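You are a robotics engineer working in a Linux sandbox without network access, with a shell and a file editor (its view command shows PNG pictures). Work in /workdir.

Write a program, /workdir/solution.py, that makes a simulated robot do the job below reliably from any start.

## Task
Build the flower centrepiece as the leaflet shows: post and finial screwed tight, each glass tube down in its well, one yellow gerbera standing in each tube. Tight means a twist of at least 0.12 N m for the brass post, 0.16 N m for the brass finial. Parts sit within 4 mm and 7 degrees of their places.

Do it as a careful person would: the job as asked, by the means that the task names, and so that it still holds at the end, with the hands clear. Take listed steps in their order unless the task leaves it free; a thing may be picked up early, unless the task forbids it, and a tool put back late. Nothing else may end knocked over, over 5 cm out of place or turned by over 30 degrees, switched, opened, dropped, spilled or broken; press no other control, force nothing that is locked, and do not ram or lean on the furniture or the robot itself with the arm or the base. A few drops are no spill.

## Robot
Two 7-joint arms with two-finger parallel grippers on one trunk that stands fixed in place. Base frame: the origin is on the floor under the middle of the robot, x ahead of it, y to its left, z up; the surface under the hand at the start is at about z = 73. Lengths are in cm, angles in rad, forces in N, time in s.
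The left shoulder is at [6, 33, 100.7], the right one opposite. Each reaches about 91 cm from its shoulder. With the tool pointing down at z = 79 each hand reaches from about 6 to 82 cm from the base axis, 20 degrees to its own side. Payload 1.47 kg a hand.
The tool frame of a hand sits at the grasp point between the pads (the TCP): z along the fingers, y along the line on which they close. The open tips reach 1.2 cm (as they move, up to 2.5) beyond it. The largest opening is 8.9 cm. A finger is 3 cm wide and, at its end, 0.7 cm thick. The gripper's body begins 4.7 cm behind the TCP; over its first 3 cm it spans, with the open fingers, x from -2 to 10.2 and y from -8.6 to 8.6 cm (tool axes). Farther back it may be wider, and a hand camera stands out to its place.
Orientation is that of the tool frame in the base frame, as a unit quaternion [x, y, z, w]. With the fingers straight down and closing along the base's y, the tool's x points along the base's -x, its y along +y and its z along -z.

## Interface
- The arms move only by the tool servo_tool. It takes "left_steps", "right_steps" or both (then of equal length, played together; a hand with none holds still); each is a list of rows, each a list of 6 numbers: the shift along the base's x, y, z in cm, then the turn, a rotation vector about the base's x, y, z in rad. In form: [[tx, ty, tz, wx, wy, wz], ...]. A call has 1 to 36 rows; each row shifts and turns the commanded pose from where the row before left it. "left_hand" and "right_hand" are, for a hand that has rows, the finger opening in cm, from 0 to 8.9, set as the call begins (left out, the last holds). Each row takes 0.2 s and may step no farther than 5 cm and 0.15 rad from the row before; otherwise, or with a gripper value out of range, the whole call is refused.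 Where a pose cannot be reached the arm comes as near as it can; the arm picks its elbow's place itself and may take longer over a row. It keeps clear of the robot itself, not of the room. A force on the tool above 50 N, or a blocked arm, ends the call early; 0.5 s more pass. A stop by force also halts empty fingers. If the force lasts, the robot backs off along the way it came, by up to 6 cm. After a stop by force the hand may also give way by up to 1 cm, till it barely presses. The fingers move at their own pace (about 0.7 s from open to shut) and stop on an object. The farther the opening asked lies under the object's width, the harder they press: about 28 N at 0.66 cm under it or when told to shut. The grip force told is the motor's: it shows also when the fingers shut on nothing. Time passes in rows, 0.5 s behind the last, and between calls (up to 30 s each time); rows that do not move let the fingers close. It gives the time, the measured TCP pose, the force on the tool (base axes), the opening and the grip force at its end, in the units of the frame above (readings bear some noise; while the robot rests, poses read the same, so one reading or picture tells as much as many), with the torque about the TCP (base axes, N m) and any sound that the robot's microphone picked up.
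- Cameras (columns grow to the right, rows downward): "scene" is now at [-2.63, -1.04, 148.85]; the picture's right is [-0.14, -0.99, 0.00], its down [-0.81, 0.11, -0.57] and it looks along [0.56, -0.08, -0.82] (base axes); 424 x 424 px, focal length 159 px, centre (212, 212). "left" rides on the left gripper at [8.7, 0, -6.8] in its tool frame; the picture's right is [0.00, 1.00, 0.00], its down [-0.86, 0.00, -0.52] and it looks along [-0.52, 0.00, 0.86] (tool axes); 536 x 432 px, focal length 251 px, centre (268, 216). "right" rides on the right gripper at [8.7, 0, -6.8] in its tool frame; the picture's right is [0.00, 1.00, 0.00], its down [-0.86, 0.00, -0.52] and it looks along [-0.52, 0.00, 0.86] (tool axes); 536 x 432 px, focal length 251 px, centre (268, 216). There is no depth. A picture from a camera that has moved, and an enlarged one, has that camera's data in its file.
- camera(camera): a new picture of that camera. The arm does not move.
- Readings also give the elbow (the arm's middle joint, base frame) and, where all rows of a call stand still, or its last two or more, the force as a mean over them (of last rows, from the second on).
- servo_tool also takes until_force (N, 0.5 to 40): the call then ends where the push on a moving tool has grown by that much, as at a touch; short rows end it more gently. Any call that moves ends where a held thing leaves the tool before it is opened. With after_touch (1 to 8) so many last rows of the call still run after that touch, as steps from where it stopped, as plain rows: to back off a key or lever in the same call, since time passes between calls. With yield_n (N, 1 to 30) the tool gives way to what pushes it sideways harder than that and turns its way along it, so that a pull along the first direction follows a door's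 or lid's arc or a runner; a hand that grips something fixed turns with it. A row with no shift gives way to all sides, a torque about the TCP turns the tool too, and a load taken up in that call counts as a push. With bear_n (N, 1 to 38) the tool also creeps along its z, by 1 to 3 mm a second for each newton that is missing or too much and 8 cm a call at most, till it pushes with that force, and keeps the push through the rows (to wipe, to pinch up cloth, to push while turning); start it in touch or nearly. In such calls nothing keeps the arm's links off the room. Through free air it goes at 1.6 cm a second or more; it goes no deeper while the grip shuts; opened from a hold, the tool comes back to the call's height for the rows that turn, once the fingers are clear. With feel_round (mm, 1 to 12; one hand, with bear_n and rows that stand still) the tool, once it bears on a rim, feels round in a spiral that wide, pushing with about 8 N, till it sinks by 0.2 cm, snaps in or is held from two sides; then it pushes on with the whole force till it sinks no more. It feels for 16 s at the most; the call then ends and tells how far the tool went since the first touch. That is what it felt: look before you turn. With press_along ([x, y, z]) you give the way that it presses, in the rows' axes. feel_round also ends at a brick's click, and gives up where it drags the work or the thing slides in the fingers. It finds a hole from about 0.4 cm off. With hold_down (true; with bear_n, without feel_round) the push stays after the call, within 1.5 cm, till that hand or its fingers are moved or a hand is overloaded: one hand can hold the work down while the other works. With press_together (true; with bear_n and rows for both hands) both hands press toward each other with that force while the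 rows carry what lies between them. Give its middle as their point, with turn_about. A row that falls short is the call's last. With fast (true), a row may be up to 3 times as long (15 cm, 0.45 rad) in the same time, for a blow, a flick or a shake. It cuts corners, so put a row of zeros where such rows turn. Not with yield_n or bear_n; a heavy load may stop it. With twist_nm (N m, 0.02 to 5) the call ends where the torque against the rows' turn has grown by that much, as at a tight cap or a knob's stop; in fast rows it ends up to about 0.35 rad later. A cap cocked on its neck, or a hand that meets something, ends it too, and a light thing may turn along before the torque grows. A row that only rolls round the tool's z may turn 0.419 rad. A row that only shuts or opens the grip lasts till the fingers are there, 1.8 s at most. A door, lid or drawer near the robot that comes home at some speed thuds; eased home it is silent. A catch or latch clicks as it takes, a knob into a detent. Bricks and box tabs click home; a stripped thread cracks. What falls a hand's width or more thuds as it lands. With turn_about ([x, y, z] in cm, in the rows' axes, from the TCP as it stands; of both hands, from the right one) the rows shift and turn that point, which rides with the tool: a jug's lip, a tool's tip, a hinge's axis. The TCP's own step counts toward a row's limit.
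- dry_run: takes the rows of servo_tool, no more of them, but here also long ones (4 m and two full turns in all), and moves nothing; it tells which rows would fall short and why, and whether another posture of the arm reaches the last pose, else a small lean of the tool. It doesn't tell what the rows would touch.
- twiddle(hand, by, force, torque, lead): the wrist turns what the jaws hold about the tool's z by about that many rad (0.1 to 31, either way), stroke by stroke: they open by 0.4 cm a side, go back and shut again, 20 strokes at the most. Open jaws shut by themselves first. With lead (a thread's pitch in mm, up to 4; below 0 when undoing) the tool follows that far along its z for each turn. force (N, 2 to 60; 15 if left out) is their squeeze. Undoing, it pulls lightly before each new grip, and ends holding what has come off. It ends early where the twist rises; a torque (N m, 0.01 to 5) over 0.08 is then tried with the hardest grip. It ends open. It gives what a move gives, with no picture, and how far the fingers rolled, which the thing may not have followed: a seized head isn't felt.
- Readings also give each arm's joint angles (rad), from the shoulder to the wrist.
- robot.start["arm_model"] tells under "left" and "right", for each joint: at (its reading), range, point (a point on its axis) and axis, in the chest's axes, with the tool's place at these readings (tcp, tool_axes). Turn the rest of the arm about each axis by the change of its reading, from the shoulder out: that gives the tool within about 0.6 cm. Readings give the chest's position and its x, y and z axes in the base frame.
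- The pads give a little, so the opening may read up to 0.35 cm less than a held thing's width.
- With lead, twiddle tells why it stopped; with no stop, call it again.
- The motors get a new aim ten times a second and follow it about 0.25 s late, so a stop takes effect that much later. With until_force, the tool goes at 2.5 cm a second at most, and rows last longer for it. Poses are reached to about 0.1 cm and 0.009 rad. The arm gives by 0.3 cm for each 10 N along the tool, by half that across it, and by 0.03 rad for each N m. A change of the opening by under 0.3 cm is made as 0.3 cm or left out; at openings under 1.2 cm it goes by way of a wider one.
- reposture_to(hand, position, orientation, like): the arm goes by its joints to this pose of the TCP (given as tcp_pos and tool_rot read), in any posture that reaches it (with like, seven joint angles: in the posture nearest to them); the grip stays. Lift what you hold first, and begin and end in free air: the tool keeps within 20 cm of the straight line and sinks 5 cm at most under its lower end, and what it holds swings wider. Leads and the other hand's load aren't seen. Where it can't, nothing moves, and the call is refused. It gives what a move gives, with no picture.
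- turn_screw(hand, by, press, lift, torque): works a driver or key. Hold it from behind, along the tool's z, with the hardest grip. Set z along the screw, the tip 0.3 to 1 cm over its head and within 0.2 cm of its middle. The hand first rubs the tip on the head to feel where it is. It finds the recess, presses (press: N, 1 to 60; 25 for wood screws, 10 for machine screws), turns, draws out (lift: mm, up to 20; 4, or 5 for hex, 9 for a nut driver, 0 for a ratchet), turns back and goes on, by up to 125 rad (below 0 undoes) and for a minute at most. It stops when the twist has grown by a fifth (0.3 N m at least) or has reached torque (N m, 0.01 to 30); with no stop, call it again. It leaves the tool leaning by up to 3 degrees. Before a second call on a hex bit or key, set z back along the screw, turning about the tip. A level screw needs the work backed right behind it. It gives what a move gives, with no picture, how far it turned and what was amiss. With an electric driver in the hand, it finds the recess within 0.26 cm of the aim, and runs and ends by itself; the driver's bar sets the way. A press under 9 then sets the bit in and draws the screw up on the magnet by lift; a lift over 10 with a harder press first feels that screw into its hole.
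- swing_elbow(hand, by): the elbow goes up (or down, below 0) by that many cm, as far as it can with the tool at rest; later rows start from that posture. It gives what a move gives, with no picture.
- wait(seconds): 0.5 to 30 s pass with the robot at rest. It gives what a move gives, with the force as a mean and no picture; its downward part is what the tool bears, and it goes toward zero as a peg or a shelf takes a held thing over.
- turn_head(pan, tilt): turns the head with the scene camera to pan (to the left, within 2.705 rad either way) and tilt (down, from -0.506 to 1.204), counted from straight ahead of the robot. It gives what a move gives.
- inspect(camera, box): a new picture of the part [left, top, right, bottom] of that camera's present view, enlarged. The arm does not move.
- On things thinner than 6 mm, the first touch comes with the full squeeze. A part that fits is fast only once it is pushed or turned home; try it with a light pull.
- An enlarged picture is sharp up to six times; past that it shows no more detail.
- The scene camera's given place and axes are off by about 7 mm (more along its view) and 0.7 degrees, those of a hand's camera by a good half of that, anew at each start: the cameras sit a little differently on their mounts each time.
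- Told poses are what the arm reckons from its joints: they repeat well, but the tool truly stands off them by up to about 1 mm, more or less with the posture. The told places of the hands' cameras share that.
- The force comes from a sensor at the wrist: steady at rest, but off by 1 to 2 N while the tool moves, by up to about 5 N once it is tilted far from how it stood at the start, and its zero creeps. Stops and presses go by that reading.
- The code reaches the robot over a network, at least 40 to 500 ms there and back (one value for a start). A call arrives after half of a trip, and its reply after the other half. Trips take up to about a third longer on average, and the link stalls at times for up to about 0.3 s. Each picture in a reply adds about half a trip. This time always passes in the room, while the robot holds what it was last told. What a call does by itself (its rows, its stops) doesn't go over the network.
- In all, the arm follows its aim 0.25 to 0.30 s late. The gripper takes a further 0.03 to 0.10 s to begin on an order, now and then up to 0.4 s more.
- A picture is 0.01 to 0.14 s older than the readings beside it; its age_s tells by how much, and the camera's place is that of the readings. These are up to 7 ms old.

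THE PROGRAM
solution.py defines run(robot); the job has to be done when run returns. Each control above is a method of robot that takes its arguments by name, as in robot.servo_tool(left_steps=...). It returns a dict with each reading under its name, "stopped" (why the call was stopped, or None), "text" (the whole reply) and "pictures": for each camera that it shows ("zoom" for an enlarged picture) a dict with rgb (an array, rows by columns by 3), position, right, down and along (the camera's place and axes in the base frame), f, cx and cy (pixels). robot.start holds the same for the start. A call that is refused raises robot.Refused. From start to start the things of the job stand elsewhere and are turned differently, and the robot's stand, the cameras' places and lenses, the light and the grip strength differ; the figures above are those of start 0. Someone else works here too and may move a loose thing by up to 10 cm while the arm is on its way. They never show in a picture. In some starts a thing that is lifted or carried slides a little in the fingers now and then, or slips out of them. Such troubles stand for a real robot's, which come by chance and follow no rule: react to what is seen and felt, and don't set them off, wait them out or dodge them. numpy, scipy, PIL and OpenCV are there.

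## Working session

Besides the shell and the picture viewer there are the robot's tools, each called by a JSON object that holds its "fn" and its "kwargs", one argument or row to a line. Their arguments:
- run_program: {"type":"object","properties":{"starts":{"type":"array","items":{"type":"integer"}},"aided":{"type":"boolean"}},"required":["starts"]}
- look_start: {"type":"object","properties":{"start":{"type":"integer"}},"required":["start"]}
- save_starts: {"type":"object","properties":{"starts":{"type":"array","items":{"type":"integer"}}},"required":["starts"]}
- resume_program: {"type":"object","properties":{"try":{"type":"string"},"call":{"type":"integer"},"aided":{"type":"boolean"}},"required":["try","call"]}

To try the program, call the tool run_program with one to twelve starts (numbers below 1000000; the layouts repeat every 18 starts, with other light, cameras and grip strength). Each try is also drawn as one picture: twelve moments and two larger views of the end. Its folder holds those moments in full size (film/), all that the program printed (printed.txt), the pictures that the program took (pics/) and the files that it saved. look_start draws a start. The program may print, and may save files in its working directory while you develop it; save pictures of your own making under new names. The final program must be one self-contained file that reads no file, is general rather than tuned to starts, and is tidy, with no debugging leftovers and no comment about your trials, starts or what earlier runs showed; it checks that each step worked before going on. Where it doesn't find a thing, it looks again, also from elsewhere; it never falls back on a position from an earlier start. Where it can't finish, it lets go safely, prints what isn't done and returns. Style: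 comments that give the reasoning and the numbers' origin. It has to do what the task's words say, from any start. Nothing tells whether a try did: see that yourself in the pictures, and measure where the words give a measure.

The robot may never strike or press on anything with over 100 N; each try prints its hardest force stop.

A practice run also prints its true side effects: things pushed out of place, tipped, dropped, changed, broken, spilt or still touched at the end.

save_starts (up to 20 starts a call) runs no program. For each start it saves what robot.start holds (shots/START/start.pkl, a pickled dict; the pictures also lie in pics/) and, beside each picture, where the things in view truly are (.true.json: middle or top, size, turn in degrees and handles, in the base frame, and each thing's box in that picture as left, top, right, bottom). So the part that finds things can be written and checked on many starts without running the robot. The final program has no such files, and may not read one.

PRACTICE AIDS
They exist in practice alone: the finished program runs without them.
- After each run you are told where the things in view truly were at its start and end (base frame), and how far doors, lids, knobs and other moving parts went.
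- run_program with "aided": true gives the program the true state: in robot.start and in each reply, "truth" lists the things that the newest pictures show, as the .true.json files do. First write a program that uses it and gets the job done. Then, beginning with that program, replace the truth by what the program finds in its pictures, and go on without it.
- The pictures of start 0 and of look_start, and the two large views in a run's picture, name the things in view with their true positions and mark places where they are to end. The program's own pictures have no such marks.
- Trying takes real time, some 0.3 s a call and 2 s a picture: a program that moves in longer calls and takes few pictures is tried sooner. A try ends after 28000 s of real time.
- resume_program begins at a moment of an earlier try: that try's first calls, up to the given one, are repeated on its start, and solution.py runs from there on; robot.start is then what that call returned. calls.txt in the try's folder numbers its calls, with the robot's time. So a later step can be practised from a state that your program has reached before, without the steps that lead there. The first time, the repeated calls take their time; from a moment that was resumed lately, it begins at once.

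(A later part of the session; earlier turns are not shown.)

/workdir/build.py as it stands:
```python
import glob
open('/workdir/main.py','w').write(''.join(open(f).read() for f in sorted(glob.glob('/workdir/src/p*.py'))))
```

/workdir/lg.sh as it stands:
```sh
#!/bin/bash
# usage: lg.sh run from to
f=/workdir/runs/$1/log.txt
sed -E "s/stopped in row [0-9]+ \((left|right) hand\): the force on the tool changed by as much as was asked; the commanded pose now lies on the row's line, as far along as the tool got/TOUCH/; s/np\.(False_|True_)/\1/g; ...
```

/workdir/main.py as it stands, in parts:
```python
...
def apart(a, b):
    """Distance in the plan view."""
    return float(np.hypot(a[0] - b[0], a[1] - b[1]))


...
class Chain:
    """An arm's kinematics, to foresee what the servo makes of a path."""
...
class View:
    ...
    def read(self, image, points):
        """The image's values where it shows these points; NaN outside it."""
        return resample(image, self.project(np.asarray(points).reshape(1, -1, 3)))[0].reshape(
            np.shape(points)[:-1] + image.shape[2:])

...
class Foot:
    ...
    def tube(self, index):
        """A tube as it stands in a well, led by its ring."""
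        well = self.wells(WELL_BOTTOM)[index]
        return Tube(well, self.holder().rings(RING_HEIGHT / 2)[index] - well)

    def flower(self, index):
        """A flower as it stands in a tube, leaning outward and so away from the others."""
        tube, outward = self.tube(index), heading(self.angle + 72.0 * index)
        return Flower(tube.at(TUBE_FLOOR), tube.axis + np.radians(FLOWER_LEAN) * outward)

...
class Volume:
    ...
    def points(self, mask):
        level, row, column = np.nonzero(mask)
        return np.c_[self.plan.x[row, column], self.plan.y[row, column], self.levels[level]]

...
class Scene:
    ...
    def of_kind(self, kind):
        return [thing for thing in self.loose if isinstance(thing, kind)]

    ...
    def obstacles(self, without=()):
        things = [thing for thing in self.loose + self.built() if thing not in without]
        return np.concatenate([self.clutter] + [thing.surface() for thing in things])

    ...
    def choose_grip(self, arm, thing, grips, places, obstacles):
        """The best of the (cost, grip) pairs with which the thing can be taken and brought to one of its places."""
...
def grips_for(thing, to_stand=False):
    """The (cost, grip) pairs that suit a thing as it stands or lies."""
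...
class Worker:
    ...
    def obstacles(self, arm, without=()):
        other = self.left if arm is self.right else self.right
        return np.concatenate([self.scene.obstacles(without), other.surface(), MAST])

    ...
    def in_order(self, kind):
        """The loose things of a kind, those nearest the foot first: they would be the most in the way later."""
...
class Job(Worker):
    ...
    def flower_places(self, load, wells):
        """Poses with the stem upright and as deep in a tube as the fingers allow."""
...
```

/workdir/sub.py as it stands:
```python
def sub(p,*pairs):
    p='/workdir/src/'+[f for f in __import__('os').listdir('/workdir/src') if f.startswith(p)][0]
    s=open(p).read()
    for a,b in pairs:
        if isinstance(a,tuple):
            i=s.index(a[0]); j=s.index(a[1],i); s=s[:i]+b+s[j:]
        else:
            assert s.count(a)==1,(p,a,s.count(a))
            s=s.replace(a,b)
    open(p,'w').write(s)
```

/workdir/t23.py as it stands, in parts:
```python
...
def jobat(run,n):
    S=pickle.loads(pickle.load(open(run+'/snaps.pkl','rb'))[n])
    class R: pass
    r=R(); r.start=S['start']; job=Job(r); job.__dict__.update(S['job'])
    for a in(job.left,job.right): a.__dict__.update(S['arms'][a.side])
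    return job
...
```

View /workdir/view/a.png

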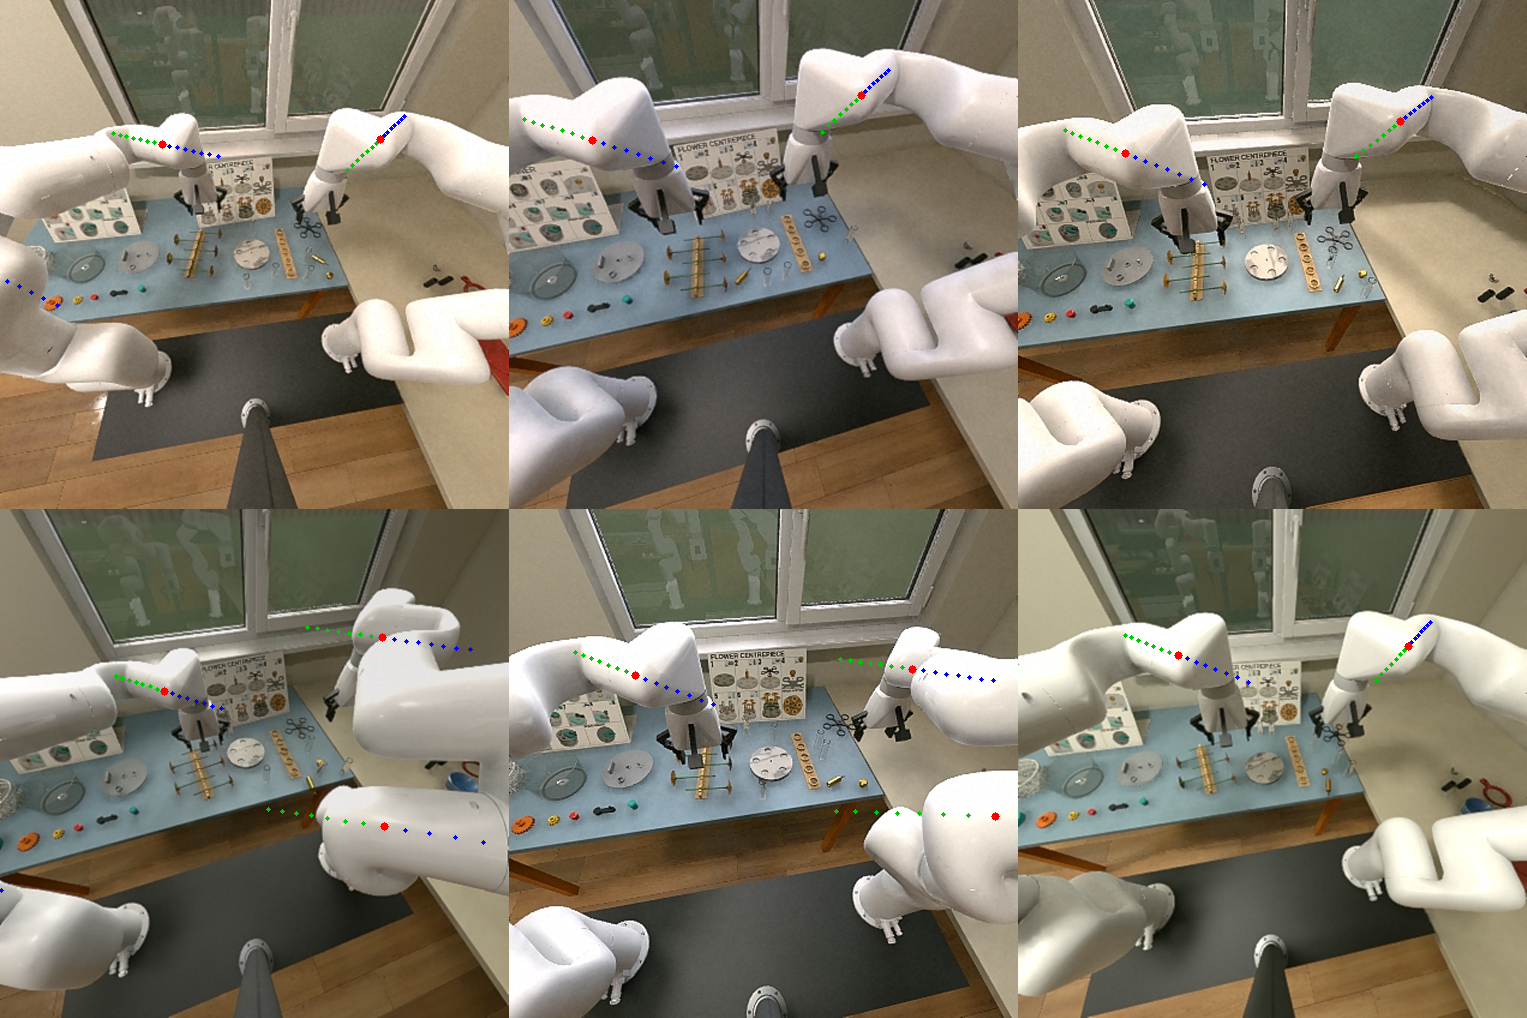

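```bash
cd /workdir; python3 - <<'E'
from sub import sub
sub('p1',('''        # The forearm holds both joints from one side, where it stands out by about 9 cm.
        forks = [elbow + 4.5 * axes[3], elbow + 4.0 * axes[3] + 7.0 * forearm,
                 wrist + 3.5 * axes[5], wrist + 3.0 * axes[5] - 6.0 * forearm]
''','''        # The forearm holds both joints from the outer side, where pictures show it standing out by 15 and 9 cm.
        at_elbow, at_wrist = axes[[3, 5]] * np.sign(self.points[0, 1])
        forks = [elbow + 5.0 * at_elbow, elbow + 9.5 * at_elbow, elbow + 7.0 * at_elbow + 8.0 * forearm,
                 wrist + 3.5 * at_wrist, wrist + 3.0 * at_wrist - 6.0 * forearm]
'''))
E
cat > t33.py <<'E'
from t23 import *
new=Chain.links
def old(self,joints):
    L=new(self,joints); return np.r_[L[:2],L[7:]]
for run in sorted(glob.glob('runs/05[34]*'))[int(sys.argv[1])::2]:
    log=open(run+'/log.txt').read(); out=[]
    for n,k in re.findall(r'#(\d+) t\d+ v\d+ STEP flower (\d)',log):
        try: job=jobat(run,int(n))
        except Exception as e: continue
        sc,arm=job.scene,job.left
        if isinstance(sc.flowers,set): sc.flowers={w:sc.foot.flower(w) for w in sc.flowers}
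        if not sc.of_kind(Flower) or k=='1': continue
        wells = sorted(sc.tubes - set(sc.flowers), key=lambda well: -apart(sc.foot.tube(well).base, arm.shoulder))
        th=job.in_order(Flower)[0]; res=[]
        for f in (old,new):
            Chain.links=f
            g=sc.choose_grip(arm,th,grips_for(th,True),lambda load: job.flower_places(load,wells[:1]),job.obstacles(arm,[th]))
            if g is None: res.append('None'); continue
            res.append('%.1f/%d/%d/%d'%(g.height,g.turn,g.lean,g.roll))
        out.append(k+':'+('same' if res[0]==res[1]!='None' else res[0]+'->'+res[1]))
    print(run[5:],' '.join(out),flush=True)
E
python3 build.py; (OMP_NUM_THREADS=1 timeout 550 python3 t33.py 0 > f1.txt 2>&1 &  OMP_NUM_THREADS=1 timeout 550 python3 t33.py 1 > f2.txt 2>&1; wait); cat f1.txt f2.txt
```

```text
053_start66 2:12.1/0/-9/12->11.2/0/-18/12 3:same 4:same 5:same
053_start68 2:same 3:same 4:same 4:same 5:same
053_start70 2:same 3:same 4:same 5:same
053_start72 2:same 3:same 4:same 5:same
053_start74 2:same 3:same 4:same 5:same
053_start76 2:same 3:same 4:same 5:same
054_start100 2:same 3:same 4:same 5:same
054_start102 2:None->None 3:same 4:same 5:same
054_start104 2:same 3:same 4:same 5:same
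054_start78 2:same 3:same 4:same 5:same
054_start80 2:same 3:same 4:same 5:same
054_start82 2:same 3:same 4:same 5:same
053_start67 2:same 3:same 4:same 5:same
053_start69 2:same 3:same 4:same 5:same
053_start71 2:same 3:same 4:same 5:same
053_start73 2:same 3:same 4:same 5:same
053_start75 2:same 3:same 4:same 5:same
053_start77 
054_start101 2:same 3:same 4:same 5:same
054_start103 2:same 3:same 4:same 5:same
054_start105 2:same 3:same 4:same 5:same
054_start79 2:same 3:same 3:same 4:same 5:same 5:same
054_start81 2:same 3:same 4:same 5:same
054_start83 2:same 3:same 4:same 5:same
```

```bash
cd /workdir; grep "STEP flower 2" runs/053_start71/log.txt; cat > solution.py <<'E'
import sys; sys.path.insert(0,'/workdir')
import devrun
def run(robot): devrun.run(robot, resume=('054_start79',1150))
E
```

```text
#563 t981 v78 STEP flower 2 
```

{"fn": "resume_program", "kwargs": {
  "try": "054_start79",
  "call": 1150,
  "aided": true
}}

```text
start 79: the program ran to its end; ended at 2517 s after 176 calls; force stops 0; side effects: none; picture: runs/059_start79/film.png
truly, at the start (base frame, cm): marble foot middle [55.7, -22.4, 74.5], turned 7.0 degrees; five-ring tube holder middle [68.9, -53.8, 73.8], turned -3.0 degrees; glass flower tube middle [38.9, -19.8, 78.0], turned -11.0 degrees; glass flower tube middle [42.3, -54.7, 78.0], turned -106.0 degrees; glass flower tube middle [57.7, -43.1, 78.5], turned -75.0 degrees; glass flower tube middle [40.2, -30.5, 78.0], turned 16.0 degrees; glass flower tube middle [69.3, -30.0, 78.0], turned 41.0 degrees; yellow silk gerbera middle [46.8, 1.8, 75.9], turned -81.0 degrees; yellow silk gerbera middle [53.0, 7.0, 75.9], turned 99.0 degrees; yellow silk gerbera middle [57.7, 0.4, 75.9], turned -81.0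 degrees; yellow silk gerbera middle [63.9, 5.7, 75.9], turned 99.0 degrees; yellow silk gerbera middle [68.6, -0.9, 75.9], turned -81.0 degrees; brass post middle [52.8, -54.0, 74.1], turned -165.0 degrees; brass finial middle [35.9, -43.2, 74.4], turned -30.0 degrees; wooden tube stand middle [54.7, -40.7, 73.8], turned -95.0 degrees; wooden flower rest middle [58.1, 3.4, 74.6], turned -97.0 degrees
truly, at the end (base frame, cm): marble foot middle [56.6, -28.5, 74.5], turned 7.0 degrees; five-ring tube holder middle [57.1, -28.4, 81.1], turned 6.0 degrees; glass flower tube middle [52.1, -32.6, 79.0], turned -11.0 degrees; glass flower tube middle [59.1, -34.0, 79.0], turned -136.0 degrees; glass flower tube middle [57.8, -22.6, 79.0], turned -74.0 degrees; glass flower tube middle [51.4, -25.6, 79.0], turned 16.0 degrees; glass flower tube middle [62.6, -27.8, 79.0], turned 42.0 degrees; yellow silk gerbera middle [51.6, -32.9, 82.6], turned -44.0 degrees; yellow silk gerbera middle [50.8, -25.7, 82.6], turned -38.0 degrees; yellow silk gerbera middle [58.9, -34.6, 82.6], turned -38.0 degrees; yellow silk gerbera middle [58.2, -22.2, 82.5], turned -42.0 degrees; yellow silk gerbera middle [63.0, -28.2, 82.6], turned -118.0 degrees; brass post middle [56.6, -28.5, 78.9], turned -50.0 degrees; brass finial middle [56.6, -28.5, 83.3], turned -172.0 degrees; brake button middle [41.5, 46.0, 74.2], turned -90.0 degrees; spinner crank middle [42.5, 36.9, 74.4], turned -90.0 degrees
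The centrepiece is built.
calls 1324 pictures 29 time 2516 cpu 15
```

```bash
cd /workdir; W=170 ./lg.sh 059_start79 | grep -v -E " foot | see " | head -50
```

```text
#1150 v0 STEP flower 2 
#1156 v2 grip flower [12.3 1.6 0. -0.18 22. 2.6 0. ] 
#1168 v3 gripped 0.51 [ 0.04 0.01 -0.04] [0.9 0.2 0. ] 
#1175 v4 stem [-0.09 -0.04 -0.02] [[0.96 0.9 ]] est [ 62.55 -27.91 100.95] TRUE [62.5, -27.9, 100.8] yaw -118.0 tilt 1 z [92.6, 109.0]
#1181 v4 plant [-0.02 -0.01 0.13] [ 62.6 -26.4 86.7 -95. 90. 0. ] [ 0.5 0.8 -0.3] est [ 62.46 -27.88 82.68] TRUE [62.4, -28.0, 82.6] yaw -118.0 tilt 0 z [74.5, 90.8]
#1190 v6 lean 4.4 [ -0.16 -0.33 -39.87] [ 62.93 -28.37 82.53] [0.85 0.94 0.98 0.67] TRUE [63.0, -28.2, 82.6] yaw -118.0 tilt 5 z [74.1, 91.0]
#1195 v7 head [1.] (2.4,-6.0 t4) (6.5,0.4 t5)
#1195 v7 STEP flower 3 
#1201 v9 grip flower [ 11.9 1.6 0. -18.38 0. 2.6 0. ] 
#1211 v10 gripped 0.61 [0.04 0.05 0.02] [ 0.1 0.3 -0.2] 
#1218 v11 stem [-0.04 0.01 -0. ] [[0.96 0.79]] est [ 52.2 -32.59 100.89] TRUE [52.2, -32.6, 100.7] yaw -44.0 tilt 1 z [92.5, 108.9]
#1222 v11 plant [-0.03 -0.03 0.16] [ 51.1 -31.6 86.7 -45. 71.7 0. ] [0.6 0.9 0.8] est [ 52.13 -32.71 82.72] TRUE [52.1, -32.7, 82.6] yaw -44.0 tilt 0 z [74.4, 90.8]
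#1231 v13 lean 3.7 [ -0.04 -0.21 212.88] [ 51.58 -32.96 82.53] [0.88 0.54 0.96 0.58] TRUE [51.6, -32.9, 82.6] yaw -44.0 tilt 4 z [74.1, 91.0]
#1236 v14 head [1.] (-4.9,-4.3 t4) (2.4,-6.0 t4) (6.5,0.4 t5)
#1236 v14 STEP flower 4 
#1242 v16 grip flower [ 11.9 1.6 0. -17.62 0. 2.6 0. ] 
#1251 v17 gripped 0.61 [ 0. 0.05 -0.05] [ 0.1 0.5 -0.3] 
#1256 v18 stem [ 0.19 0.75 -0.04] [[0.98 0.9 ]] est [ 57.58 -22.73 100.93] TRUE [58.1, -23.2, 100.8] yaw -40.0 tilt 3 z [92.5, 109.1]
#1259 v18 plant [-0. 0.02 0.17] [ 55.9 -21.3 86.8 -40. 71.9 0. ] [ 0.6 0.4 -0.2] est [ 57.64 -22.67 82.72] TRUE [57.5, -22.7, 82.6] yaw -42.0 tilt 0 z [74.4, 90.8]
#1268 v20 lean 5.6 [-0.09 -0.12 42.51] [ 58.18 -22.34 82.51] [1. 0.83 0.94 0.9 ] TRUE [58.2, -22.2, 82.5] yaw -42.0 tilt 6 z [74.0, 91.1]
#1273 v21 head [0.95] (-4.9,-4.3 t4) (2.4,-6.0 t4) (1.7,6.4 t6) (6.5,0.4 t5)
#1273 v21 STEP flower 5 
#1279 v23 grip flower [ 11.9 1.6 0. -17.84 0. 2.6 0. ] 
#1289 v24 gripped 0.61 [-0.03 0.05 -0.01] [ 0.6 0.4 -0.1] 
#1296 v25 stem [ 0.16 0.56 -0.04] [[0.96 0.9 ]] est [ 51.22 -25.71 101.02] TRUE [51.5, -26.0, 100.9] yaw -40.0 tilt 2 z [92.6, 109.2]
#1302 v25 plant [ 0.08 -0.05 0.11] [ 49.7 -24.4 86.8 -40. 72.5 0. ] [0.6 0.5 0. ] est [ 51.35 -25.77 82.66] TRUE [51.3, -25.8, 82.6] yaw -40.0 tilt 0 z [74.4, 90.8]
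#1311 v27 lean 5.4 [ 0.27 -0.24 191.98] [ 50.78 -25.77 82.51] [0.92 0.52 0.85 0.69] TRUE [50.8, -25.7, 82.6] yaw -38.0 tilt 5 z [74.0, 91.1]
#1316 v28 head [1.] (-4.9,-4.3 t4) (-5.7,2.9 t5) (2.4,-6.0 t4) (1.7,6.4 t6) (6.5,0.4 t5)
#1316 v28 STEP last look 
#1319 v29 head [1.] (-4.9,-4.3 t4) (-5.7,2.9 t5) (2.4,-6.0 t4) (1.7,6.4 t6) (6.5,0.4 t5)
#1319 v29 head [1.] (-4.9,-4.3 t4) (-5.7,2.9 t5) (2.4,-6.0 t4) (1.7,6.4 t6) (6.5,0.4 t5)
#1319 v29 head [1.] (-4.9,-4.3 t4) (-5.7,2.9 t5) (2.4,-6.0 t4) (1.7,6.4 t6) (6.5,0.4 t5)
#1319 v29 head [1.] (-4.9,-4.3 t4) (-5.7,2.9 t5) (2.4,-6.0 t4) (1.7,6.4 t6) (6.5,0.4 t5)
#1319 v29 head [1.] (-4.9,-4.3 t4) (-5.7,2.9 t5) (2.4,-6.0 t4) (1.7,6.4 t6) (6.5,0.4 t5)
#1324 v29 PRINT The centrepiece is built. 
END fin r0.0 z83.3 y-179 t0; pos r0.0 z78.9 y-57 t0; hol r0.5 z81.1 y-1 t0; tub r6.1 z79.0 y-18 t0; tub r6.0 z79.0 y-143 t0; tub r6.0 z79.0 y-81 t0; tub r6.0 z79.0 y9 t0;
```

```bash
cd /workdir; cat final.py; python3 final.py; wc -l solution.py; md5sum solution.py; cp solution.py final_v1.py
```

```text
"""Write the self-contained solution.py from the sources, without the development notes."""
import re,ast,os
os.system('python3 /workdir/build.py')
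s=open('/workdir/main.py').read()
s=s.replace('def note(*words):\n    pass\n\n\n','')
s=''.join(l for l in s.splitlines(True) if not l.strip().startswith('note('))
s=s.replace('        self.force = np.array(reply[self.side + "_force"])\n','')
assert 'note(' not in s
tree=ast.parse(s)
for f in ast.walk(tree):
    if isinstance(f,ast.FunctionDef):
        st={n.id for n in ast.walk(f) if isinstance(n,ast.Name) and isinstance(n.ctx,ast.Store)}|{a.arg for a in f.args.args}
        ld={n.id for n in ast.walk(f) if isinstance(n,ast.Name) and isinstance(n.ctx,ast.Load)}
        if st-ld-{'_','self'}: print('unused in',f.name,st-ld-{'_','self'})
names=[n.name for n in ast.walk(tree) if isinstance(n,(ast.FunctionDef,ast.ClassDef))]+[n.id for t in tree.body if isinstance(t,ast.Assign) for n in ast.walk(t) if isinstance(n,ast.Name) and isinstance(n.ctx,ast.Store)]
print('unused names',[n for n in set(names) if len(re.findall(r'\b'+n+r'\b',s))<2 and n!='run'])
print('lines',s.count('\n'),'over 120:',sum(len(l)>120 for l in s.splitlines()))
open('/workdir/solution.py','w').write(s)
import symtable,builtins
top=symtable.symtable(s,'solution.py','exec'); G={x.get_name() for x in top.get_symbols() if x.is_assigned() or x.is_imported() or x.is_namespace()}
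def walk(t):
    for x in t.get_symbols():
        if x.is_global() and x.is_referenced() and x.get_name() not in G and not hasattr(builtins,x.get_name()): print('UNDEFINED',x.get_name(),'in',t.get_name())
    for c in t.get_children(): walk(c)
walk(top)
attrs={n.attr for n in ast.walk(tree) if isinstance(n,ast.Attribute) and isinstance(n.value,ast.Name) and n.value.id in('self','scene','arm','foot','load') and isinstance(n.ctx,ast.Load)}
defined={n.attr for n in ast.walk(tree) if isinstance(n,ast.Attribute) and isinstance(n.ctx,ast.Store)}|{n.name for n in ast.walk(tree) if isinstance(n,ast.FunctionDef)}|{n.id for n in ast.walk(tree) if isinstance(n,ast.Name) and isinstance(n.ctx,ast.Store)}
print('undefined attrs',attrs-defined)
loaded={n.attr for n in ast.walk(tree) if isinstance(n,ast.Attribute) and isinstance(n.ctx,ast.Load)}
print('attrs never read',{n.attr for n in ast.walk(tree) if isinstance(n,ast.Attribute) and isinstance(n.ctx,ast.Store)}-loaded)
print('triple blank',len(re.findall(r'\n\n\n\n',s)),'trailing',len(re.findall(r' \n',s)))
unused in __init__ {'count'}
unused names []
lines 2357 over 120: 0
undefined attrs set()
attrs never read set()
triple blank 0 trailing 0
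2357 solution.py
5d7b9581881c8e86a745f55f7aed37c7  solution.py
```

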